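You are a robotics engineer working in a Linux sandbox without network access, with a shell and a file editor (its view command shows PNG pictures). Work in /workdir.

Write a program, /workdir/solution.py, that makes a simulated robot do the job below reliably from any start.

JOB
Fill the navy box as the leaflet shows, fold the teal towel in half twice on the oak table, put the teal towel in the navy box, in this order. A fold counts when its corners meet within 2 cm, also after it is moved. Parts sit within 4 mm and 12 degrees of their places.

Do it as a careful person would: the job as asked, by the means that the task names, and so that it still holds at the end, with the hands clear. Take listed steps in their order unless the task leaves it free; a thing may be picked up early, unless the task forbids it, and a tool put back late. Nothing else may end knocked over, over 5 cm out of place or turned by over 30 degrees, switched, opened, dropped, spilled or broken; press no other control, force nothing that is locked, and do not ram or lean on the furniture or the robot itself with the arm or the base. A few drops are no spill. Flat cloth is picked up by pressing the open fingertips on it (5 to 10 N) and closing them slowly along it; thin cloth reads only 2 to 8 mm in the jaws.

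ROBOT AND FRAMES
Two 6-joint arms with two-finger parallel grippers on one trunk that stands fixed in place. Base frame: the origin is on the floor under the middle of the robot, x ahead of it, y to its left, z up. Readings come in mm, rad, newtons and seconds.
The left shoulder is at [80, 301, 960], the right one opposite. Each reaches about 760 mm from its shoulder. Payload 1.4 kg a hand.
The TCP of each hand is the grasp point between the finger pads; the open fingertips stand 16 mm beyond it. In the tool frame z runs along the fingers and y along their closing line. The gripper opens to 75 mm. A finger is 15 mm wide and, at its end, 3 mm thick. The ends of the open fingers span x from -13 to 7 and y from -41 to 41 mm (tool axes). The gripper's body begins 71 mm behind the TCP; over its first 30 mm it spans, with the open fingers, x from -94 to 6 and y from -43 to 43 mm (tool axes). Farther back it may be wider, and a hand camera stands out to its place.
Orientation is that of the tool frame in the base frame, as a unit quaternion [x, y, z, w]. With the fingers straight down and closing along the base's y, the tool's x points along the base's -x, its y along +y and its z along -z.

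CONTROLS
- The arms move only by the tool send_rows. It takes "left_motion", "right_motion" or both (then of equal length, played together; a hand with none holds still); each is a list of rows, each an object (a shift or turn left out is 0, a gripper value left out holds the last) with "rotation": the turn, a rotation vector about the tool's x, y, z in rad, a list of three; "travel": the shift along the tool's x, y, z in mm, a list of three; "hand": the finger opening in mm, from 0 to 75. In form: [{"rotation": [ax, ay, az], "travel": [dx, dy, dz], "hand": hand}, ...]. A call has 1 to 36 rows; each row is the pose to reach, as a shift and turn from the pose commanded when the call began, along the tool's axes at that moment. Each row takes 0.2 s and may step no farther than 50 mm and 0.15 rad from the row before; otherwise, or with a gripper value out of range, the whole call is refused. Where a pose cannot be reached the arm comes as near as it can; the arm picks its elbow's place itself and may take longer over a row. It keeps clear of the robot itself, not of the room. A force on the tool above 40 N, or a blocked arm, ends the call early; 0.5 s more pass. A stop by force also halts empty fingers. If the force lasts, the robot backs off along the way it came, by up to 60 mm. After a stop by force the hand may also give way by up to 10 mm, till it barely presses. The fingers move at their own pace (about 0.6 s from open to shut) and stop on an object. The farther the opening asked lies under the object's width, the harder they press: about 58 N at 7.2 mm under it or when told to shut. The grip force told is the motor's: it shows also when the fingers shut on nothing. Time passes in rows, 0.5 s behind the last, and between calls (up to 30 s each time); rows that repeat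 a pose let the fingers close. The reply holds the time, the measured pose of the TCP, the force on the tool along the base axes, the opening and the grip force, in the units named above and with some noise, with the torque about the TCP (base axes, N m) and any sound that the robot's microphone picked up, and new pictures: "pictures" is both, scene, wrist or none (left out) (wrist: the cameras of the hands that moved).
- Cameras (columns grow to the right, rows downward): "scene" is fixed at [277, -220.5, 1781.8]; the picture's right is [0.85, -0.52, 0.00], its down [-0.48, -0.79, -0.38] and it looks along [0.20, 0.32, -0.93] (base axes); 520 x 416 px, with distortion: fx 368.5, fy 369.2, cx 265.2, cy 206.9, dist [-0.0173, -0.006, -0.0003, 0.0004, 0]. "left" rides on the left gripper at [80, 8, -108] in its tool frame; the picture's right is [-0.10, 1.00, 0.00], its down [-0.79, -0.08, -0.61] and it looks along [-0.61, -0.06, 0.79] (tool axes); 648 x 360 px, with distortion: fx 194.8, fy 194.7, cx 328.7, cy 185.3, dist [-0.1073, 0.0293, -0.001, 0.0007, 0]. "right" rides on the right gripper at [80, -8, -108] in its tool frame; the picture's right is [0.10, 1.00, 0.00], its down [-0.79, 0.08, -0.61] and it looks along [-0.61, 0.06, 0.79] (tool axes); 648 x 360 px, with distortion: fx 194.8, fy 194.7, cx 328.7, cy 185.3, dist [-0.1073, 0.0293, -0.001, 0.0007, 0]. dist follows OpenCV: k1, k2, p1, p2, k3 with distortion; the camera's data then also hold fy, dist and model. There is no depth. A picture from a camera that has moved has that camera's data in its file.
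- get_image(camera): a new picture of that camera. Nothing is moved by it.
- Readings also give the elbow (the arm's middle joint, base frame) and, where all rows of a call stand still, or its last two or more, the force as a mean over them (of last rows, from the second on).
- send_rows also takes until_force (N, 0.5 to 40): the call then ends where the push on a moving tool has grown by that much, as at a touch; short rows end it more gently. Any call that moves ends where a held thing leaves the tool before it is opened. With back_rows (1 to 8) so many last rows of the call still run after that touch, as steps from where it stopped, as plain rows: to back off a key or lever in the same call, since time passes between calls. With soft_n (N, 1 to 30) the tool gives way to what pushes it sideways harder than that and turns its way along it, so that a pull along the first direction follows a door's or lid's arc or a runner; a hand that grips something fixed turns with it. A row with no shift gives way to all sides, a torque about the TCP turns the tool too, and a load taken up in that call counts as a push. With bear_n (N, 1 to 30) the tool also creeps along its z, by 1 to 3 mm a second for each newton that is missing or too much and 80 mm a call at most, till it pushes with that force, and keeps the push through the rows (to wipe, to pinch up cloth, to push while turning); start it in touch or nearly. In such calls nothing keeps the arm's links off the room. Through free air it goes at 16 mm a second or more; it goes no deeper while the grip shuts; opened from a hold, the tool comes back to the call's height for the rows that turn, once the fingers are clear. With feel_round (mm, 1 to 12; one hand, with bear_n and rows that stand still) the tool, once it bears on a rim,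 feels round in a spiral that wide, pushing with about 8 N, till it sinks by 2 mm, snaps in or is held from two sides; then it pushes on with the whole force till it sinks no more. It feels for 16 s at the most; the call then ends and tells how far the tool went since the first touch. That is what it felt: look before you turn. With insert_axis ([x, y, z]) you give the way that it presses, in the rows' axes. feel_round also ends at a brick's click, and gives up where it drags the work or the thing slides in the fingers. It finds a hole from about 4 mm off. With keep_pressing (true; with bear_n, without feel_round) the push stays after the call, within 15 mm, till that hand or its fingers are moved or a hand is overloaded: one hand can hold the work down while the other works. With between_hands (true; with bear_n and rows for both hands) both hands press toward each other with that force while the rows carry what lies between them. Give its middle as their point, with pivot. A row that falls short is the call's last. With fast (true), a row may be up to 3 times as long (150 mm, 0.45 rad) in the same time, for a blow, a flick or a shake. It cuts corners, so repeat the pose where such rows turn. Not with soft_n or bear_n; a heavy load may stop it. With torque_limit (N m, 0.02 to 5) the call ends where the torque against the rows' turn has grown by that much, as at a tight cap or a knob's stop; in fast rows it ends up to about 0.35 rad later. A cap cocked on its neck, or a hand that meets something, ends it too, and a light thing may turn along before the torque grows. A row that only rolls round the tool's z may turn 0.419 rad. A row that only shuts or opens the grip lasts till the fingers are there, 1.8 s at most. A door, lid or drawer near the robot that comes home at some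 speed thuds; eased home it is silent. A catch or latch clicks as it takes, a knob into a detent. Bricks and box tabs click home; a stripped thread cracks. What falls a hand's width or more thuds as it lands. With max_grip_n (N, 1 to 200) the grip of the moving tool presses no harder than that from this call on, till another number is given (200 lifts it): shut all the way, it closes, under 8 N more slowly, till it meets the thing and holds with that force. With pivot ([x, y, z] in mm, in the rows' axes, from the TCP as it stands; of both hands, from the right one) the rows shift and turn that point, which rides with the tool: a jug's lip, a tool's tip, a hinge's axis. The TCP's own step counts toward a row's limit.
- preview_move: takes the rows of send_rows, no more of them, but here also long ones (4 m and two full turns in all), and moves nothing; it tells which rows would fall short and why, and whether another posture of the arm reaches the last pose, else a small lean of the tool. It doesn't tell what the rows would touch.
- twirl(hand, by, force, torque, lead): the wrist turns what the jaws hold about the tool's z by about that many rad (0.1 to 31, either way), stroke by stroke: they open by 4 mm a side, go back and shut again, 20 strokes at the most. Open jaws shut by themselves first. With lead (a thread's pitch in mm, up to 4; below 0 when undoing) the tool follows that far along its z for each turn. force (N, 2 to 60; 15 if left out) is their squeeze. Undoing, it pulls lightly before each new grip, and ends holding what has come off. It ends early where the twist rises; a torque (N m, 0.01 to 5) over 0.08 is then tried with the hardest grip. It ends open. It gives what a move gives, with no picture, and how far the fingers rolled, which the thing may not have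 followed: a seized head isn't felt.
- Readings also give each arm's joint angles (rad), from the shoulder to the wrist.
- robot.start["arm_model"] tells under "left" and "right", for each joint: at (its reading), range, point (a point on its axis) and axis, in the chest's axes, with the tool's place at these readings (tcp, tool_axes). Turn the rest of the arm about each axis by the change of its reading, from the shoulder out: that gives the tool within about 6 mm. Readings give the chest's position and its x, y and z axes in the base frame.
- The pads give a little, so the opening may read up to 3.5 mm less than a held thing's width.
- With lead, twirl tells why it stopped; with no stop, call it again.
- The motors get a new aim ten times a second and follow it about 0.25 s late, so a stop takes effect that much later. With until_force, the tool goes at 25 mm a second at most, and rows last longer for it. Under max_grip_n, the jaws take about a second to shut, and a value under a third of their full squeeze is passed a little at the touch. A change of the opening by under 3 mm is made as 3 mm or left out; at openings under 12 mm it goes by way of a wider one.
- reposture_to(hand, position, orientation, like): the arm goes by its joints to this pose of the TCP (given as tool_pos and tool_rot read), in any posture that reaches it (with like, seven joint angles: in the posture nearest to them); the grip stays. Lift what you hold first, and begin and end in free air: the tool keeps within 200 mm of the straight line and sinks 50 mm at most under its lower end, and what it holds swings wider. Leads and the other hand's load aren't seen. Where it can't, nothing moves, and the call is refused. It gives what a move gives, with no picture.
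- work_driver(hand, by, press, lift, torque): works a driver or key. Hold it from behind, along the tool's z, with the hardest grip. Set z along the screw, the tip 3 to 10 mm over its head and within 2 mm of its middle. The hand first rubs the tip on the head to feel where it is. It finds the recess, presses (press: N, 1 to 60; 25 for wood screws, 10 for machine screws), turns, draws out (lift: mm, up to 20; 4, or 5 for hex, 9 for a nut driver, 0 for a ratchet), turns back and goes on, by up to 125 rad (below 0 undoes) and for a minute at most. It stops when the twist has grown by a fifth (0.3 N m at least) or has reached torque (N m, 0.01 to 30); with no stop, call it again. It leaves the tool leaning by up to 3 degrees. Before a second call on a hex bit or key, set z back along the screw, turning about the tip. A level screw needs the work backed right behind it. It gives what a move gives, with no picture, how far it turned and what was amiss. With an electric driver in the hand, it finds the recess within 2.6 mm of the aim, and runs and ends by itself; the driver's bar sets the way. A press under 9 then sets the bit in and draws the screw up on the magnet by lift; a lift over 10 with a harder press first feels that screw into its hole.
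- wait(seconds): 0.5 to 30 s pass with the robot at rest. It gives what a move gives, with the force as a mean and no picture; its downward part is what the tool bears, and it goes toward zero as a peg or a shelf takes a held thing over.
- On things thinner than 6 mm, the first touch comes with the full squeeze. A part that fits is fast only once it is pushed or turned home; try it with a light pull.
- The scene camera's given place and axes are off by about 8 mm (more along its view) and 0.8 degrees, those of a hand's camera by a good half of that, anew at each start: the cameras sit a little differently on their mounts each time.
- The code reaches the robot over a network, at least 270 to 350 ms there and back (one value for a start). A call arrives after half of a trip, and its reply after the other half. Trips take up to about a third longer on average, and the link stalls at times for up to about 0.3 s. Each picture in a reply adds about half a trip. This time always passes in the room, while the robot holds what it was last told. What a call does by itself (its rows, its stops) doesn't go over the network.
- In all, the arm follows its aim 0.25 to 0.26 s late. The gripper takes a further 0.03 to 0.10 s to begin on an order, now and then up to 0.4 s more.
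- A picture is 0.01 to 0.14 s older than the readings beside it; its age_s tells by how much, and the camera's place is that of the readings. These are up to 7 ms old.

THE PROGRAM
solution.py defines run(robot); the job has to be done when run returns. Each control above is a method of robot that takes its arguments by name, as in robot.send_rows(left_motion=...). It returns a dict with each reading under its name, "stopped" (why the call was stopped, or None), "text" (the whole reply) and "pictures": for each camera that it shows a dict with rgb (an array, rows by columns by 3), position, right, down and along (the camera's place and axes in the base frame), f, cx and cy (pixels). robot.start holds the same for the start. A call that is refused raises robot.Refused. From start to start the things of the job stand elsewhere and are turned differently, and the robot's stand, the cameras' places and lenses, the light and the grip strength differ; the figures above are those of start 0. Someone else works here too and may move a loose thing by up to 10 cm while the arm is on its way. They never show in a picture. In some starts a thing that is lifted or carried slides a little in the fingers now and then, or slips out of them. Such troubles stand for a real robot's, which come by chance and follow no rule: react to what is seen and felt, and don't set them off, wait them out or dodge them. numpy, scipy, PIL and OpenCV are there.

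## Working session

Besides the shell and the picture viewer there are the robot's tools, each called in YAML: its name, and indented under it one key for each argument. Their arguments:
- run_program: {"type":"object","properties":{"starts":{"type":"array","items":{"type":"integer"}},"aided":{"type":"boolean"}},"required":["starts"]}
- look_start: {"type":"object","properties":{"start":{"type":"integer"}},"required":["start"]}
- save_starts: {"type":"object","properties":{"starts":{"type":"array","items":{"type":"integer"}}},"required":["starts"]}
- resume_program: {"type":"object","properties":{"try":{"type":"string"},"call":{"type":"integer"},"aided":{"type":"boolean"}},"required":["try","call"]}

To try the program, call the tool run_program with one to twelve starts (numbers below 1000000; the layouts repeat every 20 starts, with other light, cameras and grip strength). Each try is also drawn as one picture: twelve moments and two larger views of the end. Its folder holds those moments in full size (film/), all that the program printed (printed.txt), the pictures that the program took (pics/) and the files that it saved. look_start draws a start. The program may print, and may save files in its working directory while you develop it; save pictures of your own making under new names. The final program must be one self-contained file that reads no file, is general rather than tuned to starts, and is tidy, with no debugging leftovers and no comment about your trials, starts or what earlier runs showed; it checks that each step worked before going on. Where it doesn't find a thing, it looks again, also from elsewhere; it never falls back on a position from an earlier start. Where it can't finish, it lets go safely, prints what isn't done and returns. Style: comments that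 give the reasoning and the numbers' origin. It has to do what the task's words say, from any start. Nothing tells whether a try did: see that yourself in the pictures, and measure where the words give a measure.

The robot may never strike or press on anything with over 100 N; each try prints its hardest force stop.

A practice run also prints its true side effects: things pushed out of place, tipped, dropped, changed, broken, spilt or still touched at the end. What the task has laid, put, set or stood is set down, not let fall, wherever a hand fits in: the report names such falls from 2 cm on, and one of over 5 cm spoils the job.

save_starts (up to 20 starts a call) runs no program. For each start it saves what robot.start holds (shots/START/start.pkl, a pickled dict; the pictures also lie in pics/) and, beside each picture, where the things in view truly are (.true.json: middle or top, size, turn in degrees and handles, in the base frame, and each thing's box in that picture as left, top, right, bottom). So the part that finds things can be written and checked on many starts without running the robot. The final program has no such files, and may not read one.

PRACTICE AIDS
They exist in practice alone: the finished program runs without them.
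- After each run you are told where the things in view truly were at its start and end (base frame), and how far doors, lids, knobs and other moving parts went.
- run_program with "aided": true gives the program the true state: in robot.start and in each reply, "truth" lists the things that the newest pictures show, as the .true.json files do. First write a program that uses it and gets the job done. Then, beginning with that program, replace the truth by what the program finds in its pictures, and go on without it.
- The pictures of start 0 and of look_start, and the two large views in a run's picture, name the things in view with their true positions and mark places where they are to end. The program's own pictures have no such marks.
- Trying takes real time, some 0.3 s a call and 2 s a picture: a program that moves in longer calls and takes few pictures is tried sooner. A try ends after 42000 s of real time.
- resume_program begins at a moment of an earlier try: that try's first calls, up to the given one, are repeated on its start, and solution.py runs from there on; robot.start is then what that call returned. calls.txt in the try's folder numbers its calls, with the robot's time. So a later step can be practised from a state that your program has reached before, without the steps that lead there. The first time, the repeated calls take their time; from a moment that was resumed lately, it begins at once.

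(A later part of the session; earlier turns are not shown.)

```bash
cd /workdir && cat src/75_cloth.py src/80_towel.py src/90_run.py
```

```text
# ---------------------------------------------------------------- seeing and holding cloth

class Lost(Exception):
    """The towel is not where it was thought to be, or no longer in the fingers."""


def rim_of_cloth(inner, outer):
    """Green less 0.9 of red is zero on wood, lit or shaded, so shadows make no edge."""
    step = (inner - outer) @ [-0.9, 1.0, 0.0]
    return step * 2, is_teal(inner) & ~is_teal(outer) & ~is_pale(outer) & (step > 10)


def with_stripes(teal, cells):
    """A map of teal cells, with the towel's white stripes filled in up to so many cells wide."""
    return cv2.morphologyEx(np.uint8(teal), cv2.MORPH_CLOSE, np.ones((cells + 1, cells + 1), np.uint8)) > 0


def cloth_outline(view):
    """The smallest oblong round the cloth in a picture: its pose, with x away from the robot,
    and its size. None if there is too little. The less it covers, the thicker it must lie."""
    layers = 2
    for _ in range(2):
        teal = is_teal(view.colours(view.project(TABLE_MAP + UP * LAYER * min(layers, 4))))
        patches = ndimage.label(with_stripes(ndimage.binary_opening(teal, np.ones((3, 3))), 6))[0]
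        cells = TABLE_MAP[patches == np.bincount(patches[patches > 0], minlength=1).argmax()]
        layers = TOWEL_SIZE.prod() / (len(cells) * CELL ** 2)
        if not 0.7 < layers < 12:
            return None
    middle, size, degrees = cv2.minAreaRect(np.float32(cells[:, :2]))
    quarters = round(degrees / 90)
    size = np.array(size)[::-1 if quarters % 2 else 1] + CELL / 2
    return Pose([*middle, TABLE_Z], about_z(math.radians(degrees - 90 * quarters))), size


def cloth_corner(view, frame, corner, reach):
    """A corner of the towel's outline, or None. It is sought within reach of `corner`, which is
    given in a frame that has the towel round its origin."""
    signs = np.sign(corner[:2])
    # Roughly, it is where cloth fills a square and bare strips lie beyond two of its sides.
    offsets, at = (grid(size, 2.0).reshape(size + 1, -1, 3) for size in (reach + 40, 40))
    offsets = offsets * [*signs, 1]
    points = frame @ (corner + offsets)
    pixels = view.project(points)
    shown, cloth = view.inside(pixels) & ~view.behind_hand(points), with_stripes(is_teal(view.colours(pixels)), 12)
    shares = np.array([cv2.filter2D(np.float32(layer & shown), -1, np.float32(area / area.sum()))[20:-20, 20:-20]
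                       for layer, area in ((cloth, within(at, -13, (26, 26))),
                                           (~cloth, within(at, (4, -20), (8, 40))),
                                           (~cloth, within(at, (-20, 9), (40, 18))))])
    score = shares.sum(0) * (shares.min(0) > 0.6)
    if score.max() < 2.3:
        return None
    rough = corner + offsets[20:-20, 20:-20].reshape(-1, 3)[score.argmax()]

    def draw(values):
        """The two edges up to 6 cm from the corner; values are its shift and their turns."""
        tip = rough + [values[0], values[1], 0]
        edges = []
        for axis, angle in enumerate(values[2:]):
            along, out = (about_z(angle)[:, k] * signs[k] for k in (axis, 1 - axis))
            edges.append(Outline.line(tip - along * 6, tip - along * 60, 24, out))
        return Outline.joined(edges).placed(frame).drawn(view)

    fit = fit_edges(view, draw, [4, 4, 0.08, 0.08], rim_of_cloth, (8, 4, 2))
    return frame @ (rough + [fit.values[0], fit.values[1], 0])


def between(left, right):
    """The level pose midway between two points, with its y toward the left one."""
    return Pose((left + right) / 2, about_z(math.atan2(right[0] - left[0], left[1] - right[1])))


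def through(poses):
    """A path through these poses."""
    def path(share):
        k = min(int(share * (len(poses) - 1)), len(poses) - 2)
        return poses[k].blend(poses[k + 1], share * (len(poses) - 1) - k)
    return path


class Pinch:
    """One hand's hold on a side edge of the towel. The inner finger presses on the cloth and
    stands still, so that the rest lies as it lay, while the outer one sweeps the edge up to it.
    The hand is placed by a spot: a level pose at the inner fingertip, facing away from the robot."""

    # By the number of layers: the opening, how far in the inner finger stands, the push (N) and
    # the steepest tilt. The hand tilts so that the outer finger is on the table, below them all.
    WAYS = {1: (40.0, 36.0, 7.0, 0.07), 2: (68.0, 58.0, 8.0, 0.42), 4: (54.0, 39.0, 8.0, 0.32)}

    def __init__(self, arm, inward, layers):
        self.arm, self.inward, self.layers = arm, inward, layers  # inward: 1 or -1, along the spot's y
        self.lean = self.heading = 0.0
        self.inset = None  # from the towel's near corner to the inner fingertip
        self.origin = None  # the spot where it took hold
        self.opening, self.bite, self.push, self.steepest = self.WAYS[layers]
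        self.step = {1: 1.0, 2: 10.8, 4: 19.2}[layers]  # a finger squeezes a pile by a fifth
        self.creep = 6.0 * (layers == 4)
        self.level = TABLE_Z + max(4.0, layers * LAYER / 2 + 1)
        self.width = 4.0 if layers == 1 else 8.0

    def finger(self, opening):
        """The inner fingertip's lowest corner, in the tool's frame."""
        return np.array([6.0 if self.lean > 0.05 else -4.0, self.inward * opening / 2, 16.0])

    @property
    def tip(self):
        return self.arm.pose @ self.finger(self.width)

    def pose(self, spot, tilt=0.0, opening=None):
        R = spot.R @ about_z(self.heading) @ about_x(self.inward * tilt) @ hand_axes(0, self.lean)
        return holding(spot.p, R, self.finger(opening or self.width))

    def astride(self, spot, opening):
        opening = max(opening, self.width + 3)
        tilt = min(math.asin(min(self.step / opening, 1)), self.steepest)
        return self.pose(spot.at_height(TABLE_Z + max(4, opening * math.sin(tilt) + 1)), tilt, opening)

    def spot(self, corner):
        """Where the inner finger belongs, for the pose of the towel's corner."""
        return (corner @ Pose(self.inset)).at_height(self.level)

    def plan(self, corner, depths):
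        """Choose how far behind the corner to pinch, with a lean and a heading that the arm can
        take there. Gives their cost."""
        ways = itertools.product(depths, np.arange(-0.6, 0.7, 0.05), (0.0, 0.2, -0.2, 0.4, -0.4, 0.6, -0.6))
        for cost, depth, self.lean, self.heading in sorted(
                (way[0] / 15 + abs(way[1] - 0.2) + 4 * abs(way[2]), *way) for way in ways):
            self.inset = np.array([depth, self.inward * self.bite * math.cos(self.heading), 0])
            spot = self.spot(corner)
            poses = self.astride(spot, self.opening), self.astride(spot, 0)
            if min(map(self.arm.slack, poses)) > REACH_MARGIN:
                return cost
        return math.inf

    def held(self):
        return 1.4 < self.arm.opening < 8 + 3 * self.layers

    def take(self, corner):
        """Come down beside the corner, press and close."""
        arm, spot = self.arm, self.spot(corner)
        self.origin, start = spot, self.astride(spot, self.opening)
        arm.move(start.raised(42), 20)
        arm.settle(start.raised(42), 1.5, 9)
        arm.move(start.raised(-3), 10)
        for _ in range(2):
            if arm.force[2] < self.push - 1.2:
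                arm.push += self.push - max(arm.force[2], 0)
                arm.play([arm.wanted] * 2)
        self.inset = (corner.inv() @ (arm.pose @ self.finger(arm.opening))) * [1, 1, 0]
        # Fingers that have stopped high stand on something else, and must not close.
        if arm.pose.p[2] < start.p[2] + 9:
            droop, push = arm.droop, arm.push
            # The robot stops if the cloth slips a little as it bunches up; then go on closing.
            for _ in range(3):
                openings = list(np.arange(arm.opening - 4, 3, -4)) + [0, 0]
                arm.droop, arm.push = droop, push
                poses = [self.astride(spot @ Pose([0, self.creep * (1 - opening / self.opening), 0]), opening)
                         for opening in openings]
                if arm.play([arm.row(pose.raised(-3)) for pose in poses], openings, max_grip_n=200):
                    break
        arm.droop, arm.push = np.zeros(6), 0.0
        if not self.held() or self.layers > 1 and arm.opening < 4 + self.layers / 2:
            raise Lost

    def rows(self, spots):
        """Rows for spots that may be tilted about their x."""
        tilts = [math.asin(spot.R[2, 1]) for spot in spots]
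        poses = [self.pose(spot @ Pose(R=about_x(-tilt)), tilt) for spot, tilt in zip(spots, tilts)]
        return [self.arm.row(self.arm.eased(pose, self.finger(self.width), 0.02)) for pose in poses]

    def release(self, *steps):
        """A track that lets go. Each step gives the opening, and how far the inner finger is by
        then to have gone outward and up."""
        arm = self.arm
        start = arm.rig.survey.tool(arm.side, arm.wanted)
        away = unit(start.R[:, 1] * [1, 1, 0]) * -self.inward
        steps = np.array([(self.width, 0, 0), *steps], float)
        openings, outs, ups = np.vstack([np.linspace(a, b, 5)[1:] for a, b in zip(steps, steps[1:])]).T
        poses = [start.shifted(away * ((opening - self.width) / 2 + out) + UP * up)
                 for opening, out, up in zip(openings, outs, ups)]
        return [arm.row(arm.eased(pose, margin=0.0)) for pose in poses], openings

    def rise(self):
        """A track that lifts the open fingers clear."""
        arm = self.arm
        return arm.line(arm.wanted, arm.row(arm.eased(arm.pose.raised(80))), 15), None


# ---------------------------------------------------------------- folding the towel

def tilted(spot, tilt):
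    return spot @ Pose(R=about_x(tilt))


class Folder:
    """Folds the towel and lays it in the bay. Its frames have x away from the robot."""

    STRETCH = 12.0  # the hands pull this far apart, so that the hem between them hangs straight
    # Turning two layers over pushes the inner one 2 cm beyond the outer (pi times the thickness),
    # and carrying the stack draws its lowest layer back by 1 cm. So the first fold lays its upper
    # layer this far to the right, and the second stops this far short.
    SHEAR = -10.0
    SHORT = -16.0
    TILT = -0.65
    DEPTH = 45.0
    AHEAD = 6.5

    def __init__(self, bench):
        self.bench, self.rig = bench, bench.rig
        self.frame, self.size = bench.towel, TOWEL_SIZE  # the oblong round the towel
        self.pinches = []

    def corners(self, margin=0.0):
        return self.frame @ (np.r_[self.size / 2 + margin, 0] * grid(1, 1))

    def find(self):
        """Measure the towel's outline anew, from a hand that is raised over its near edge."""
        bench = self.bench
        for _ in range(5):
            arm = bench.nearer_arm(self.frame.p)
            _, y, z = SHOULDER[arm.side]
            place = np.clip([self.corners()[:, 0].min() + 30, self.frame.p[1], z], [215, y - 160, z], [420, y + 160, z])
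            bench.make_way_for(arm)
            arm.travel(arm.eased(Pose(place, FINGERS_DOWN)), WIDE_OPEN)
            view = arm.look()
            outline = cloth_outline(view)
            self.frame, self.size = outline or bench.search({"towel": cloth_outline})["towel"]
            # It counts if all of it is in the picture, and about where the hand expected it.
            if (outline and view.inside(view.project(self.corners(12))).all()
                    and abs(np.clip(self.frame.p[1], y - 160, y + 160) - place[1]) < 60):
                return
        raise Trouble("cannot see the whole towel")

    def sight(self, pinch, depths):
        """Hover by the near corner on a pinch's side. Gives its pose, as that arm's readings
        need it. A finger may hide it, so it is sought from up to three places."""
        arm = pinch.arm
        corner = np.r_[self.size * [-0.5, -0.5 * pinch.inward], LAYER * pinch.layers / 2]
        if pinch.plan(self.frame @ Pose(corner), depths) == math.inf:
            raise Trouble("the towel lies out of reach")
        astride = pinch.astride(pinch.spot(self.frame @ Pose(corner)), pinch.opening)
        for inward, height in ((0, 70), (-25, 80), (45, 110)):
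            shift = self.frame.R @ [min(45 - pinch.inset[0], 0), inward * pinch.inward, height]
            arm.travel(arm.eased(astride.shifted(shift)), pinch.opening, TABLE_Z + 80 if inward else SAFE_Z)
            view = arm.look()
            seen = cloth_corner(view, self.frame, corner, 30)
            if seen is not None:
                return Pose(arm.needs(view, seen), self.frame.R)
        raise Lost

    def take(self, pinch, depths):
        corner = self.sight(pinch, depths)
        if pinch.plan(corner, depths) == math.inf:
            raise Trouble("the towel lies out of reach")
        self.pinches.append(pinch)
        pinch.take(corner)
        return pinch.spot(corner)

    def carry(self, poses, speed, offsets=None):
        """Move the pinches as one through these poses, each at its offset. After a stop that
        leaves the cloth in the fingers, they go on from where they are."""
        way, offsets = paced(through(poses), speed), offsets or [np.zeros(3)]
        tracks = {pinch.arm: pinch.rows([pose @ Pose(offset) for pose in way])
                  for pinch, offset in zip(self.pinches, offsets)}
        for _ in range(3):
            whole = self.rig.play({arm: (rows, 0) for arm, rows in tracks.items()})
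            if not all(pinch.held() for pinch in self.pinches):
                raise Lost
            if whole:
                return
            reached = sum(np.linalg.norm(np.array(rows) - arm.joints, axis=1) for arm, rows in tracks.items()).argmin()
            tracks = {arm: rows[reached:] for arm, rows in tracks.items()}

    def let_go(self, *steps):
        self.rig.play({pinch.arm: pinch.release(*steps) for pinch in self.pinches})
        self.rig.play({pinch.arm: pinch.rise() for pinch in self.pinches})
        self.pinches = []

    def put_down(self):
        """Give up: what the hands still hold is laid down where they took it."""
        tracks = {pinch.arm: (pinch.arm.line(pinch.arm.wanted, pinch.rows([pinch.origin.raised(12)])[0], 14), 0)
                  for pinch in self.pinches if pinch.held()}
        if tracks:
            self.rig.play(tracks)
        if self.pinches:
            self.let_go((52, 0, 0))

    def turner(self, bed):
        """The cost of turning the once folded towel's right end over, and the pinch for it."""
        ends = [bed @ Pose([0, y, 0]) for y in (90, -TOWEL_SIZE[1] / 2)]
        pinches = [Pinch(arm, 1, 2) for arm in self.rig.arms.values()]
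        return min(((sum(pinch.plan(end, (self.DEPTH,)) for end in ends), pinch) for pinch in pinches), key=lambda way: way[0])

    def bed(self):
        """Where the middle of the once folded towel's near edge is to lie: square to the box,
        7 cm or more beside it as suits the arms' reach, and no nearer than the box's wall, which
        is sure to be on the table."""
        box = self.bench.box
        x, y, _ = box @ [28 - BOX_SIZE[0] / 2, BOX_SIZE[1] / 2 + 70 + TOWEL_SIZE[1] / 2, 0]
        return min((Pose([max(x, 313), y + more, TABLE_Z], about_z(box.yaw)) for more in range(0, 101, 25)),
                   key=lambda bed: self.turner(bed)[0] + Pinch(self.bench.filler, 1, 4).plan(bed, (70,)) / 2)

    def foot(self, guess, reach):
        """The frame of the hanging towel's lower edge, as it lies on the table, or None.
        Each hand's camera sights the corner on its side."""
        frame, ends, shifts = (guess @ Pose([70, 0, 0])).at_height(TABLE_Z), [], []
        for pinch in self.pinches:
            view, corner = pinch.arm.look(), np.array([-70, -pinch.inward * TOWEL_SIZE[1] / 2, LAYER / 2])
            seen = cloth_corner(view, frame, corner, reach)
            if seen is not None:
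                ends.append(pinch.arm.needs(view, seen))
                shifts.append((ends[-1] - frame @ corner) * [1, 1, 0])
        if len(ends) == 2:
            return between(*ends).at_height(guess.p[2])
        return guess.shifted(shifts[0]) if ends else None

    def first_fold(self):
        """Both hands lift the near edge till the towel hangs. They set the other edge down
        toward the robot, lay the lower half out ahead of it and bring their edge back on top."""
        pinches = [Pinch(self.rig.left, -1, 1), Pinch(self.rig.right, 1, 1)]
        for pinch in pinches:
            self.take(pinch, (12, 26, 40))
        ends = [pinch.tip - self.frame.R[:, 0] * pinch.inset[0] for pinch in pinches]
        start, bed = (frame.at_height(pinches[0].level) for frame in (between(*ends), self.bed() @ Pose([-28, 15, 0])))

        def way(frame, *points):
            return [frame @ Pose([x, 0, z]) for x, z in points]

        def carry(poses, speed, stretch=self.STRETCH):
            half = (norm(ends[0] - ends[1]) + stretch) / 2
            self.carry(poses, speed, [[pinch.inset[0], -pinch.inward * half, 0] for pinch in pinches])
            return poses[-1:]

        last = carry(way(start, (0, 0), (0, 30)), 15, 0.0)
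        last = carry(last + way(start, (40, 120), (90, 200), (70, 262), (40, 285)) + way(bed, (-57, 285)), 28)
        self.rig.robot.wait(seconds=1.5)  # the swinging dies down
        last = carry(last + way(bed, (-57, 245), (-22, 222), (33, 195), (98, 145)), 14)
        # The cameras see little behind the hands, so the foot may only show on the way back.
        foot, reach = bed @ Pose([20, -10, 0]), 90
        for points in (((92, 125), (76, 115), (54, 98)), ((34, 76),), ()):
            seen = self.foot(foot, reach)
            if seen is not None:
                foot, reach = seen, 40
            if points:
                last = carry(last + way(foot, *points), 14)
        if reach > 40:
            raise Lost
        middle = (pinches[0].inset[1] + pinches[1].inset[1]) / 2
        carry(last + way(foot @ Pose([0, middle - self.SHEAR, 0]), (12, 50), (0, 20), (0, 14)), 8)
        # Each pinch leaves an arch that holds 12 mm of cloth; the inner fingers stroke it out.
        self.let_go((60, 0, 0), (60, 0, -16), (75, -32, -16), (75, -32, -16), (50, 8, -16), (50, 8, -16), (50, 8, 12))
        self.frame, self.size = (foot @ Pose([70, 0, 0])).at_height(TABLE_Z), TOWEL_SIZE * [0.5, 1]

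    def second_fold(self):
        """One hand takes the strip's left end and turns it over onto the right end."""
        pinch = self.turner(self.frame @ Pose([-70, 0, 0]))[1]
        arm = pinch.arm
        self.bench.make_way_for(arm)
        start = self.take(pinch, (self.DEPTH,))
        left = np.array([-70, 190, LAYER])

        def goal(corner):
            return (Pose(corner, start.R) @ Pose(pinch.inset * [1, -1, 1] + [self.AHEAD, -self.SHORT, 0])).at_height(pinch.level)

        def arc(degrees, tilt):
            angle, radius = math.radians(degrees), norm(end.p - start.p) / 2
            return tilted(start.blend(end, (1 - math.cos(angle)) / 2).raised(0.9 * radius * math.sin(angle)), tilt)

        end = goal(self.frame @ left)
        way = [arc(0, pinch.steepest), arc(10, pinch.steepest), arc(30, 0.3), arc(55, 0.15), arc(75, 0.0),
               arc(95, -0.1), arc(115, -0.2), arc(130, -0.3) @ Pose(R=turn([0, max(pinch.lean - 0.2, 0), 0]))]
        self.carry(way, 14)
        view = arm.look()
        seen = cloth_corner(view, self.frame, left, 30)
        if seen is not None:
            end = goal(arm.needs(view, seen))
        self.carry(way[-1:] + [arc(155, -0.5), tilted(end.raised(30), -0.6), tilted(end.raised(16), -0.6)], 10)
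        self.let_go((60, -24, 15), (60, -70, 22))
        self.frame, self.size = self.frame @ Pose([0, TOWEL_SIZE[1] / 4, 0]), TOWEL_SIZE / 2

    def lay_in_box(self):
        """The stack is pinched at its bend, far from its corners, and drawn over the box's wall.
        Its open end trails behind, where the layers' own weight keeps them together."""
        bench = self.bench
        pinch = Pinch(bench.filler, 1, 4)
        bench.make_way_for(pinch.arm)
        start = self.take(pinch, (70,))

        def way(frame, *points):
            return [tilted(frame @ Pose([0, y, z]), tilt) for y, z, tilt in points]

        last = way(start, (0, 0, pinch.steepest), (0, 25, 0.4))
        self.carry(last, 10)
        # It stops short of the wall, and goes on once the box is seen to have stayed put.
        for look in range(4):
            before = bench.box
            box = bench.watch(pinch.arm, "box")[1] or before
            bay = self.bay(pinch, box)
            ahead = (bay.inv() @ last[-1].p)[1]
            if look and norm(box.p - before.p) < 10:
                break
            last = last[-1:] + way(bay, (min(ahead, 225), 50, 0.2))
            self.carry(last, 14)
        rest = [(y, z, self.TILT) for y, z in ((170, 60), (70, 60), (15, 40)) if y < ahead]
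        self.carry(last[-1:] + way(bay, *rest, (-12, 22, self.TILT)), 12)
        self.let_go((52, 0, 8))
        self.frame = (box @ Pose(BAY_MIDDLE)).at_height(TABLE_Z)

    def bay(self, pinch, box):
        """The spot at which a pinch has the stack in the middle of the bay."""
        return pinch.spot(box @ Pose(BAY_MIDDLE - [*TOWEL_SIZE / 4, 0])).at_height(TABLE_Z + BOX_FLOOR + 8)

    def boxed(self):
        """Whether the towel's outline lies within the bay (196 by 238 mm), as far as can be seen."""
        return within(self.bench.box.inv() @ self.corners(), BAY_MIDDLE[:2], (226, 274)).all()

    def finish(self):
        """The towel's outline tells which step is due, and so whether the last one worked.
        Halved, a side comes out up to 2 cm longer, for the bend and the wavy hem."""
        bench, laid = self.bench, False
        for _ in range(9):
            self.find()
            halved = self.size < TOWEL_SIZE / 2 + [22, 35]
            if laid and not self.boxed():
                bench.visit(bench.filler, "box", lambda box: bench.over(bench.filler, box @ BALL_CUPS["yellow"], 170))
            if self.boxed():
                return
            try:
                if halved.all():
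                    laid = True
                    self.lay_in_box()
                elif self.size[1] < TOWEL_SIZE[1] - 70:
                    raise Trouble("the towel lies crumpled")
                elif halved[0]:
                    self.second_fold()
                else:
                    self.first_fold()
            except Lost:
                pass
            finally:
                self.put_down()
        raise Trouble("the towel could not be handled")


# ---------------------------------------------------------------- the job

def steps(bench, carrier):
    """The steps in their order, each with the words for it."""
    def box_part(part):
        carrier.serve(part)
        Parts(bench).box(part)

    return ([("look round", bench.look_round), ("bring the block within reach", carrier.bring)]
            + [(f"box the {colour} ball", partial(Balls(bench).box, colour)) for colour in BALL_CUPS]
            + [(f"box {part.name}", partial(box_part, part)) for part in PARTS]
            + [("clear the towel", lambda: carrier.put_aside(Folder(bench).bed())),
               ("fold the towel twice and lay it in the box", lambda: Folder(bench).finish())])


def run(robot):
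    bench = Bench(robot)
    carrier = Carrier(bench)
    job = steps(bench, carrier)
    tidying = [(f"empty the {side} hand", arm.set_down) for side, arm in bench.rig.arms.items()]
    tidying += [("put the block back", carrier.put_back), ("draw the arms back", bench.park)]
    undone = []
    for k, (words, step) in enumerate(job + tidying):
        # The job's steps have their order, so none is begun after one that failed.
        if undone and k < len(job):
            undone.append(words)
            continue
        try:
            step()
        except (Trouble, robot.Refused) as trouble:
            undone.append(f"{words} ({trouble})")
    print("Not done: " + "; ".join(undone) if undone else "Done.")
```

```bash
cd /workdir && cat src/00_head.py src/10_geometry.py src/20_view.py src/25_things.py
```

```text
"""Fill the golf gift box as its leaflet shows, fold the towel twice and lay it in the box.

Lengths are in mm and angles in rad, in the robot's base frame.
"""
import itertools
import math
import re
from functools import partial

import cv2
import numpy as np
from scipy import ndimage
from scipy.optimize import least_squares
from scipy.spatial.transform import Rotation


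# ---------------------------------------------------------------- geometry

UP = np.array([0.0, 0.0, 1.0])


def unit(v):
    return np.asarray(v, float) / max(np.linalg.norm(v), 1e-9)


def norm(v):
    return float(np.linalg.norm(v))


def turn(vector):
    """Rotation matrix of a rotation vector."""
    return cv2.Rodrigues(np.asarray(vector, float))[0]


def turn_vector(R):
    return Rotation.from_matrix(R).as_rotvec()


def about_x(a):
    c, s = math.cos(a), math.sin(a)
    return np.array([[1, 0, 0], [0, c, -s], [0, s, c]])


def about_y(a):
    c, s = math.cos(a), math.sin(a)
    return np.array([[c, 0, s], [0, 1, 0], [-s, 0, c]])


def about_z(a):
    c, s = math.cos(a), math.sin(a)
    return np.array([[c, -s, 0], [s, c, 0], [0, 0, 1]])


def wrapped(a):
    return (a + math.pi) % (2 * math.pi) - math.pi


class Pose:
    """A place and an orientation; `@` chains poses or carries points (one to a row)."""

    def __init__(self, p=(0, 0, 0), R=None):
        self.p = np.array(p, float)
        self.R = np.eye(3) if R is None else np.array(R, float)

    def __matmul__(self, other):
        if isinstance(other, Pose):
            return Pose(self.R @ other.p + self.p, self.R @ other.R)
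        return np.asarray(other, float) @ self.R.T + self.p

    def inv(self):
        return Pose(-self.R.T @ self.p, self.R.T)

    def shifted(self, by):
        return Pose(self.p + by, self.R)

    def raised(self, by):
        return self.shifted(UP * by)

    def at_height(self, z):
        return self.raised(z - self.p[2])

    def nudged(self, twist):
        """Turned about its own origin by twist[:3] and shifted by twist[3:] (outer axes)."""
        return Pose(self.p + twist[3:], turn(twist[:3]) @ self.R)

    def twist_to(self, other):
        return np.r_[turn_vector(other.R @ self.R.T), other.p - self.p]

    def blend(self, other, share):
        return self.nudged(self.twist_to(other) * share)

    @property
    def yaw(self):
        return math.atan2(self.R[1, 0], self.R[0, 0])


FINGERS_DOWN = np.diag([-1.0, 1.0, -1.0])


def hand_axes(heading, lean=0.0):
    """Tool axes with the camera looking along `heading` and the fingers leaning that way.

    The closing line stays level, so both fingertips are equally high."""
    return about_z(heading) @ about_y(-lean) @ FINGERS_DOWN


# ---------------------------------------------------------------- kinematics

# Link lengths and joint ranges are those of robot.start["arm_model"], with the joints
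# counted as yaw, shoulder, elbow, wrist pitch, wrist yaw and roll.
SHOULDER = {"left": np.array([60.0, 300.0, 960.0]), "right": np.array([60.0, -300.0, 960.0])}
UPPER_ARM = 264.0
FOREARM = math.hypot(245.0, 60.0)
FOREARM_BEND = math.atan2(60.0, 245.0)
WRIST = 74.0
WRIST_TO_TCP = np.array([44.0, 0.0, 166.3])
JOINT_LOW = np.array([-2.55, -1.53, 0.0, -1.53, -1.53, -2.05])
JOINT_HIGH = np.array([2.55, 2.05, 3.05, 1.53, 1.53, 2.05])


def forward(side, q):
    """Tool pose at these joint angles, with a point on each joint's axis and the axis."""
    R0 = about_z(q[0])
    R1 = R0 @ about_y(q[1])
    R2 = R1 @ about_y(q[2] - math.pi / 2)
    R3 = R2 @ about_y(q[3] - math.pi / 2)
    R4 = R3 @ about_x(q[4])
    R = R4 @ about_z(q[5]) @ FINGERS_DOWN
    shoulder = SHOULDER[side] + R0[:, 0] * 20
    elbow = shoulder + R1[:, 2] * UPPER_ARM
    pitch = elbow + R2 @ [245.0, 0.0, 60.0]
    wrist = pitch - R3[:, 2] * WRIST
    points = np.array([SHOULDER[side], shoulder, elbow, pitch, wrist, wrist])
    axes = np.array([UP, R0[:, 1], R0[:, 1], R0[:, 1], R3[:, 0], R4[:, 2]])
    return Pose(wrist + R @ WRIST_TO_TCP, R), points, axes


def inverse(side, pose):
    """Joint angles for a tool pose. Out of reach, the elbow comes out bent the wrong way."""
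    wrist = pose.p - pose.R @ WRIST_TO_TCP - SHOULDER[side]
    yaw = math.atan2(wrist[1], wrist[0])
    M = about_z(-yaw) @ pose.R @ FINGERS_DOWN
    pitch = math.atan2(M[0, 2], M[2, 2])
    out = math.hypot(wrist[0], wrist[1]) + WRIST * math.sin(pitch) - 20
    up = wrist[2] + WRIST * math.cos(pitch)
    cosine = (out ** 2 + up ** 2 - UPPER_ARM ** 2 - FOREARM ** 2) / (2 * UPPER_ARM * FOREARM)
    bend = math.acos(max(cosine, -1.0)) if cosine <= 1 else -math.sqrt(2 * (cosine - 1))
    shoulder = math.atan2(out, up) - math.atan2(FOREARM * math.sin(bend),
                                                UPPER_ARM + FOREARM * math.cos(bend))
    elbow = bend + FOREARM_BEND
    return np.array([yaw, shoulder, elbow, pitch + math.pi - shoulder - elbow,
                     math.asin(np.clip(-M[1, 2], -1, 1)), math.atan2(M[1, 0], M[1, 1])])


def joints_of(side, readings):
    """The robot's seven joint readings (mirrored on the left, the third unused) as used here."""
    yaw, shoulder, _, elbow, pitch, wrist, roll = readings
    mirror = -1 if side == "left" else 1
    return np.array([mirror * yaw, shoulder, elbow, pitch, mirror * (math.pi / 2 - wrist), -mirror * roll])


def joint_slack(q):
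    """How far (rad) the tightest joint is from its end; below zero the pose is out of reach.
    The elbow is to stay 5 mm short of full stretch, and there 200 mm count as a radian."""
    bend = q[2] - FOREARM_BEND
    stretch = (UPPER_ARM + FOREARM) * bend * abs(bend) / 8
    return float(min((q - JOINT_LOW).min(), (JOINT_HIGH - q).min(), (stretch - 5) / 200))


def stand_gap(side, q):
    """How much nearer (mm) the hand may come to the robot's own stand. The robot keeps the
    camera's bracket 25 cm and the fingers 20 cm ahead of its middle, less above the stand's top."""
    x, y, z = (forward(side, q)[0] @ [[25, 0, -118], [25, -45 if side == "left" else 45, -118], [0, 0, 0]]).T
    return float(np.maximum(x - [251, 251, 200] + 0.36 * np.maximum(z - 860, 0), np.abs(y) - 560).min())


# ---------------------------------------------------------------- pictures

class View:
    """One picture with its lens; `pose` is the best estimate of where it was taken from."""

    def __init__(self, name, picture):
        self.name = name
        self.rgb = cv2.GaussianBlur(picture["rgb"].astype(np.float32), (0, 0), 0.6)
        axes = np.array([picture["right"], picture["down"], picture["along"]], float).T
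        self.told = Pose(picture["position"], Rotation.from_matrix(axes).as_matrix())
        self.pose = self.told
        self.focal = np.array([picture["f"], picture.get("fy", picture["f"])], float)
        self.centre = np.array([picture["cx"], picture["cy"]], float)
        self.lens = np.array(picture.get("dist", np.zeros(5)), float)
        self.size = np.array(self.rgb.shape[1::-1])
        # For a hand's camera: the tool's estimated pose, the arm's joints and the opening.
        self.tool = self.joints = self.opening = None

    def _distort(self, n):
        k1, k2, p1, p2, k3 = self.lens
        x, y = n[..., 0], n[..., 1]
        r = x * x + y * y
        gain = 1 + r * (k1 + r * (k2 + r * k3))
        return np.stack([x * gain + 2 * p1 * x * y + p2 * (r + 2 * x * x),
                         y * gain + 2 * p2 * x * y + p1 * (r + 2 * y * y)], -1)

    def project(self, points, pose=None):
        """Pixels of points; those behind the camera or far off its axis land outside."""
        pose = pose or self.pose
        local = (np.asarray(points, float) - pose.p) @ pose.R
        flat = local[..., :2] / np.maximum(local[..., 2:], 1e-3)
        flat *= np.minimum(1, 2.5 / (np.linalg.norm(flat, axis=-1, keepdims=True) + 1e-9))
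        return self._distort(flat) * self.focal + self.centre

    def rays(self, pixels):
        seen = (np.asarray(pixels, float) - self.centre) / self.focal
        flat = seen.copy()
        for _ in range(25):
            flat += 0.6 * (seen - self._distort(flat))
        rays = np.concatenate([flat, np.ones(flat.shape[:-1] + (1,))], -1) @ self.pose.R.T
        return rays / np.linalg.norm(rays, axis=-1, keepdims=True)

    def on_level(self, pixels, z):
        """Where the pixels' rays meet the level plane at height z."""
        rays = self.rays(pixels)
        return self.pose.p + rays * (z - self.pose.p[2]) / np.minimum(rays[..., 2:], -1e-3)

    def inside(self, pixels, border=2):
        return ((pixels >= border) & (pixels <= self.size - 1 - border)).all(-1)

    def behind_hand(self, points):
        """Which points the camera's own gripper hides, judged where their rays pass its front."""
        if self.tool is None:
            return np.zeros(points.shape[:-1], bool)
        eye, local = self.tool.inv() @ self.pose.p, self.tool.inv() @ points
        share = (eye[0] - 6) / np.maximum(eye[0] - local[..., 0], 1e-3)
        _, y, z = np.moveaxis(eye + (local - eye) * share[..., None], -1, 0)
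        beside = np.abs(y) - self.opening / 2
        finger = (z < 19) & (beside > -3 - (16 - z) * 0.12) & (beside < 6 + (16 - z) * 0.45)
        return (share < 1) & (finger | (z < -45) & (np.abs(y) < 75))

    def colours(self, pixels):
        """Interpolated colours at an array of pixels; black outside the picture."""
        flat = pixels.reshape(-1, 2).astype(np.float32)
        count = len(flat)
        flat = np.pad(flat, ((0, -count % 1024), (0, 0))).reshape(-1, 1024, 2)
        found = cv2.remap(self.rgb, flat, None, cv2.INTER_LINEAR)
        return found.reshape(-1, 3)[:count].reshape(pixels.shape[:-1] + (3,))

    def scale(self, point):
        """Pixels to a millimetre at this point."""
        return self.focal[0] / norm(point - self.pose.p)


# Colours are told by red and blue as shares of green, which the light's brightness leaves alone.
# The bounds lie well outside the things' own shares, as a colour cast shifts these by a tenth.

def channels(rgb):
    return rgb[..., 0], rgb[..., 1], rgb[..., 2]


def hue(red, blue, darkest):
    def test(rgb):
        r, g, b = channels(rgb)
        return ((r >= red[0] * g) & (r <= red[1] * g) & (b >= blue[0] * g) & (b <= blue[1] * g)
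                & (np.maximum(np.maximum(r, g), b) > darkest))
    return test


is_wood = hue((1.0, 1.6), (0.4, 0.93), 45)       # table 1.12 and 0.79, block 1.32 and 0.66
is_green = hue((0.0, 0.72), (0.3, 0.86), 22)     # 0.45 and 0.66
is_navy = hue((0.5, 1.2), (1.15, 4.0), 12)       # 0.82 and 1.46
is_teal = hue((0.0, 0.66), (0.88, 1.4), 30)      # 0.33 and 1.07
is_pale = hue((0.8, 1.12), (0.86, 1.2), 105)     # the towel's stripes
IS_BALL = {"pink": hue((1.35, 3.5), (1.02, 2.2), 70), "yellow": hue((0.75, 1.2), (0.0, 0.52), 70),
           "white": hue((0.8, 1.33), (0.87, 1.25), 80)}  # it mirrors what stands near


def redness(rgb):
    return np.log((rgb[..., 0] + 4) / (rgb[..., 1] + 4))


def is_grey(rgb):
    return rgb.max(-1) - rgb.min(-1) < 0.2 * rgb.max(-1) + 6


# A contrast rates the colours just inside and just outside a supposed edge. It gives the
# strength of the step and whether these colours can belong to that edge at all.

def hole_in_insert(inner, outer):
    step = outer[..., 1] - inner[..., 1]
    return step, is_green(outer) & (step > 0.12 * outer[..., 1])


def rim_of_box(inner, outer):
    step = outer[..., 1] - inner[..., 1]
    return step / 2, (is_wood(outer) | is_teal(outer)) & (inner[..., 2] > inner[..., 0]) & (step > 25)


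def hole_in_block(inner, outer):
    step = outer[..., 0] - inner[..., 0]
    return step, is_wood(outer) & (step > 0.12 * outer[..., 0]) & (inner[..., 0] > inner[..., 2])


def rim_of_block(inner, outer):
    step = np.linalg.norm(outer - inner, axis=-1)
    return step / 2, is_wood(inner) & (step > 14)


def rim_of_ball(colour):
    """A ball's shaded side takes on the table's tint; it need only be nearer to its own."""
    def unlike(rgb):
        return np.linalg.norm(rgb / (rgb.sum(-1, keepdims=True) + 1) - colour / colour.sum(), axis=-1)

    def contrast(inner, outer):
        step = np.linalg.norm(outer - inner, axis=-1)
        return step / 2, (unlike(inner) < 0.85 * unlike(outer)) & (step > 10)
    return contrast


def finger_edge(inner, outer):
    step = np.linalg.norm(outer - inner, axis=-1)
    paler = outer.max(-1) > inner.max(-1) + 12
    return step, paler & (~is_grey(outer) | is_pale(outer)) & (step > 25)


def assorted(*pieces):
    """Join pairs of an outline and its contrast into one such pair."""
    ends = np.cumsum([len(outline.points) for outline, _ in pieces])

    def contrast(inner, outer):
        ratings = [rate(inner[..., end - len(outline.points):end, :],
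                        outer[..., end - len(outline.points):end, :])
                   for (outline, rate), end in zip(pieces, ends)]
        return tuple(np.concatenate(rating, -1) for rating in zip(*ratings))

    return Outline.joined([outline for outline, _ in pieces]), contrast


class Outline:
    """Points on a thing's edges, each with the edge's direction and the way outward."""

    def __init__(self, points, along, outward):
        self.points, self.along, self.outward = points, along, outward

    @classmethod
    def ring(cls, centre, radius, count, axes=np.eye(3)):
        a = (np.arange(count) + 0.5) * 2 * math.pi / count
        outward = np.c_[np.cos(a), np.sin(a), 0 * a] @ axes.T
        return cls(centre + outward * radius, np.cross(axes[:, 2], outward), outward)

    @classmethod
    def line(cls, start, end, count, outward):
        start, end = np.array(start, float), np.array(end, float)
        share = (np.arange(count)[:, None] + 0.5) / count
        return cls(start + share * (end - start), np.tile(unit(end - start), (count, 1)),
                   np.tile(np.array(outward, float), (count, 1)))

    @classmethod
    def oblong(cls, centre, size_x, size_y, spacing):
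        """A level rectangle; corners are left out, as blur rounds them."""
        sides = []
        for out, run, half, length in (((1, 0, 0), (0, 1, 0), size_x / 2, size_y),
                                       ((0, 1, 0), (1, 0, 0), size_y / 2, size_x)):
            reach = np.array(run) * max(length / 2 - 2, 1)
            for outward in (np.array(out), -np.array(out)):
                middle = centre + outward * half
                count = max(2, int(length / spacing))
                sides.append(cls.line(middle - reach, middle + reach, count, outward))
        return cls.joined(sides)

    @classmethod
    def joined(cls, parts):
        return cls(*(np.vstack([getattr(part, name) for part in parts])
                     for name in ("points", "along", "outward")))

    def placed(self, pose):
        return Outline(pose @ self.points, self.along @ pose.R.T, self.outward @ pose.R.T)

    def drawn(self, view, pose=None):
        """The points' pixels and the outward normals in the picture."""
        pixels = view.project(self.points, pose)
        run = view.project(self.points + self.along * 0.2, pose) - pixels
        out = view.project(self.points + self.outward * 0.2, pose) - pixels
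        normals = run[:, ::-1] * [1, -1] / (np.linalg.norm(run, axis=1, keepdims=True) + 1e-9)
        return pixels, normals * np.where((normals * out).sum(1) < 0, -1, 1)[:, None]


def find_edges(view, pixels, normals, reach, contrast):
    """Seek each edge within `reach` pixels along its normal: (pixels found, which count)."""
    fine = 0.25
    steps = np.arange(-reach - 1.25, reach + 1.26, fine)
    colours = view.colours(pixels + normals * steps[:, None, None])
    strength, fitting = (rating.T for rating in contrast(colours[:-10], colours[10:]))
    rows = np.arange(len(pixels))
    best = np.clip(np.where(fitting, strength, -1).argmax(1), 1, strength.shape[1] - 2)
    before, peak, after = (strength[rows, best + k] for k in (-1, 0, 1))
    shift = 0.5 * (before - after) / np.minimum(before - 2 * peak + after, -1e-6)
    found = pixels + normals * (steps[best + 5] + np.clip(shift, -1, 1) * fine)[:, None]
    good = fitting[rows, best] & (peak >= before) & (peak >= after) & view.inside(found, 4)
    return found, good


class Fit:
    """Result of fitting numbers to edges: the numbers, their information, the edges used."""

    def __init__(self, values, information, used):
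        self.values, self.information, self.used = values, information, used


EDGE_NOISE = 0.35  # px, scatter of one edge point


def fit_edges(view, draw, sigma, contrast, reaches=(4, 2.5, 1.5, 1.5), start=None):
    """Find the numbers (prior: zero, give or take sigma) for which draw(numbers), an outline's
    pixels and normals, lies on the picture's edges. Hidden stretches count as outliers."""
    sigma = np.asarray(sigma, float)
    values = np.zeros(len(sigma)) if start is None else np.array(start, float)
    for reach in reaches:
        pixels, normals = draw(values)
        found, good = find_edges(view, pixels, normals, reach, contrast)
        slopes = np.stack([((draw(values + step)[0] - pixels) * normals).sum(1) / step.max()
                           for step in np.diag(sigma * 0.01)], 1)
        gaps = ((found - pixels) * normals).sum(1)
        change = np.zeros(len(sigma))
        for tolerance in np.geomspace(reach, 1.5 * EDGE_NOISE, 6):
            left = gaps - slopes @ change
            weights = good / (1 + (left / tolerance) ** 2) ** 2 / EDGE_NOISE ** 2
            information = slopes.T @ (slopes * weights[:, None])
            change = np.linalg.solve(information + np.diag(sigma ** -2),
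                                     slopes.T @ (weights * gaps) - values / sigma ** 2)
        values = values + change
    return Fit(values, information, good & (np.abs(gaps - slopes @ change) < 2.5 * EDGE_NOISE))


# ---------------------------------------------------------------- the things of the job

# Sizes are the things' own, measured on them; where each one stands is always found anew.
TABLE_Z = 740.0
BALL_R = 21.35  # a golf ball is 42.7 mm across
CUP_R = 18.0    # the round seats for the balls, in the insert and in the block
BALL_SEATED = math.sqrt(BALL_R ** 2 - CUP_R ** 2)  # a seated ball's middle over the rim

TOWEL_SIZE = np.array([280.0, 380.0])
LAYER = 6.0  # the towel's thickness

# The box's frame: origin on the table under its middle, x from the insert to the empty bay.
BOX_SIZE = np.array([330.0, 250.0, 32.0])
BOX_WALL = 4.1
BOX_FLOOR = 6.0
INSERT_TOP = 26.0
INSERT_END = -39.2
BAY_MIDDLE = np.array([61.0, 0.0, BOX_FLOOR])
# The leaflet: white on the left, yellow in the middle, pink on the right. Its steps are the
# balls, the tees, the pitch repairer (prongs down) and the ball marker.
BALL_CUPS = {"pink": np.array([-73.4, -75.0, INSERT_TOP]),
             "yellow": np.array([-73.4, 0.0, INSERT_TOP]),
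             "white": np.array([-73.4, 75.0, INSERT_TOP])}
TEE_HOLES = [np.array([-132.3, y, INSERT_TOP]) for y in (102.9, 71.9, 40.9, 9.9)]
REPAIRER_SLOT = np.array([-132.3, -32.0, INSERT_TOP])
MARKER_SLOT = np.array([-132.3, -87.0, INSERT_TOP])
INSERT_OUTLINE = Outline.joined(
    [Outline.ring(cup, CUP_R, 20) for cup in BALL_CUPS.values()]
    + [Outline.ring(hole, 2.45, 8) for hole in TEE_HOLES]
    + [Outline.oblong(REPAIRER_SLOT, 4.3, 22.5, 4), Outline.oblong(MARKER_SLOT, 4.3, 40.5, 4),
       Outline.line((INSERT_END, -110, INSERT_TOP), (INSERT_END, 110, INSERT_TOP), 20, (-1, 0, 0))])


def box_edges(eye):
    """The box's outline and contrast as seen from `eye` (box frame). A wall shows its foot
    against the table when the eye is outside it, and hides the insert's edge from there."""
    outer, inner = [], [INSERT_OUTLINE]
    for out in np.array([(1.0, 0, 0), (-1, 0, 0), (0, 1, 0), (0, -1, 0)]):
        half = abs(out @ BOX_SIZE) / 2
        run = np.cross(UP, out) * (BOX_SIZE / 2 - 8)
        middle = out * half + UP * (0 if eye @ out > half else BOX_SIZE[2])
        outer.append(Outline.line(middle - run, middle + run, 14, out))
        middle = out * (half - BOX_WALL) + UP * (BOX_SIZE[2] if eye @ out > half - BOX_WALL else INSERT_TOP)
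        if out[0] < 0:
            inner.append(Outline.line(middle - run, middle + run, 14, -out))
        elif out[1]:
            inner.append(Outline.line(middle + [-152, 0, 0], middle + [INSERT_END - 5, 0, 0], 8, -out))
    return assorted((Outline.joined(inner), hole_in_insert), (Outline.joined(outer), rim_of_box))


# The block's frame: origin under its middle, x from the tees to the marker.
BLOCK_SIZE = np.array([250.0, 145.0, 22.0])
BLOCK_TOP = BLOCK_SIZE[2]
BLOCK_CUPS = [np.array([x, 32.7, BLOCK_TOP]) for x in (-75.0, 5.0, 85.0)]
STOCK_TEES = [np.array([x, -37.0, BLOCK_TOP]) for x in (-107.0, -71.3, -35.5, 0.3)]
STOCK_REPAIRER = np.array([48.0, -37.0, BLOCK_TOP])
STOCK_MARKER = np.array([98.5, -37.0, BLOCK_TOP])


def block_edges(eye):
    """The block's cups and upper rim; they look alike from everywhere."""
    return assorted((Outline.joined([Outline.ring(cup, CUP_R, 28) for cup in BLOCK_CUPS]), hole_in_block),
                    (Outline.oblong(UP * BLOCK_TOP, *BLOCK_SIZE[:2], 12), rim_of_block))


# One fingertip's edge as the hand's camera sees it: tool axes, y from the finger's pad.
FINGER_EDGE = np.array([[-11.8, 0.1, 8.8], [-4.6, 0.1, 16.8], [5.1, 0.2, 16.2], [6.1, 1.6, 16.0],
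                        [5.9, 2.8, 15.4], [6.1, 3.2, 12.2], [5.9, 5.9, -1.6]])
FINGERTIP = np.array([0.0, 0.0, 16.0])


def finger_outline(opening, sign):
    corners = (FINGER_EDGE + [0, opening / 2, 0]) * [1, sign, 1]
    outward = np.array([(0, -1, 0), (0, -1, 0), (1, -1, 0), (1, 1, 0), (0, 1, 0), (0, 1, 0)])
    return Outline.joined([Outline.line(*piece) for piece in zip(
        corners[:-1], corners[1:], (5, 3, 2, 2, 3, 5), outward * [1, sign, 1])])
```

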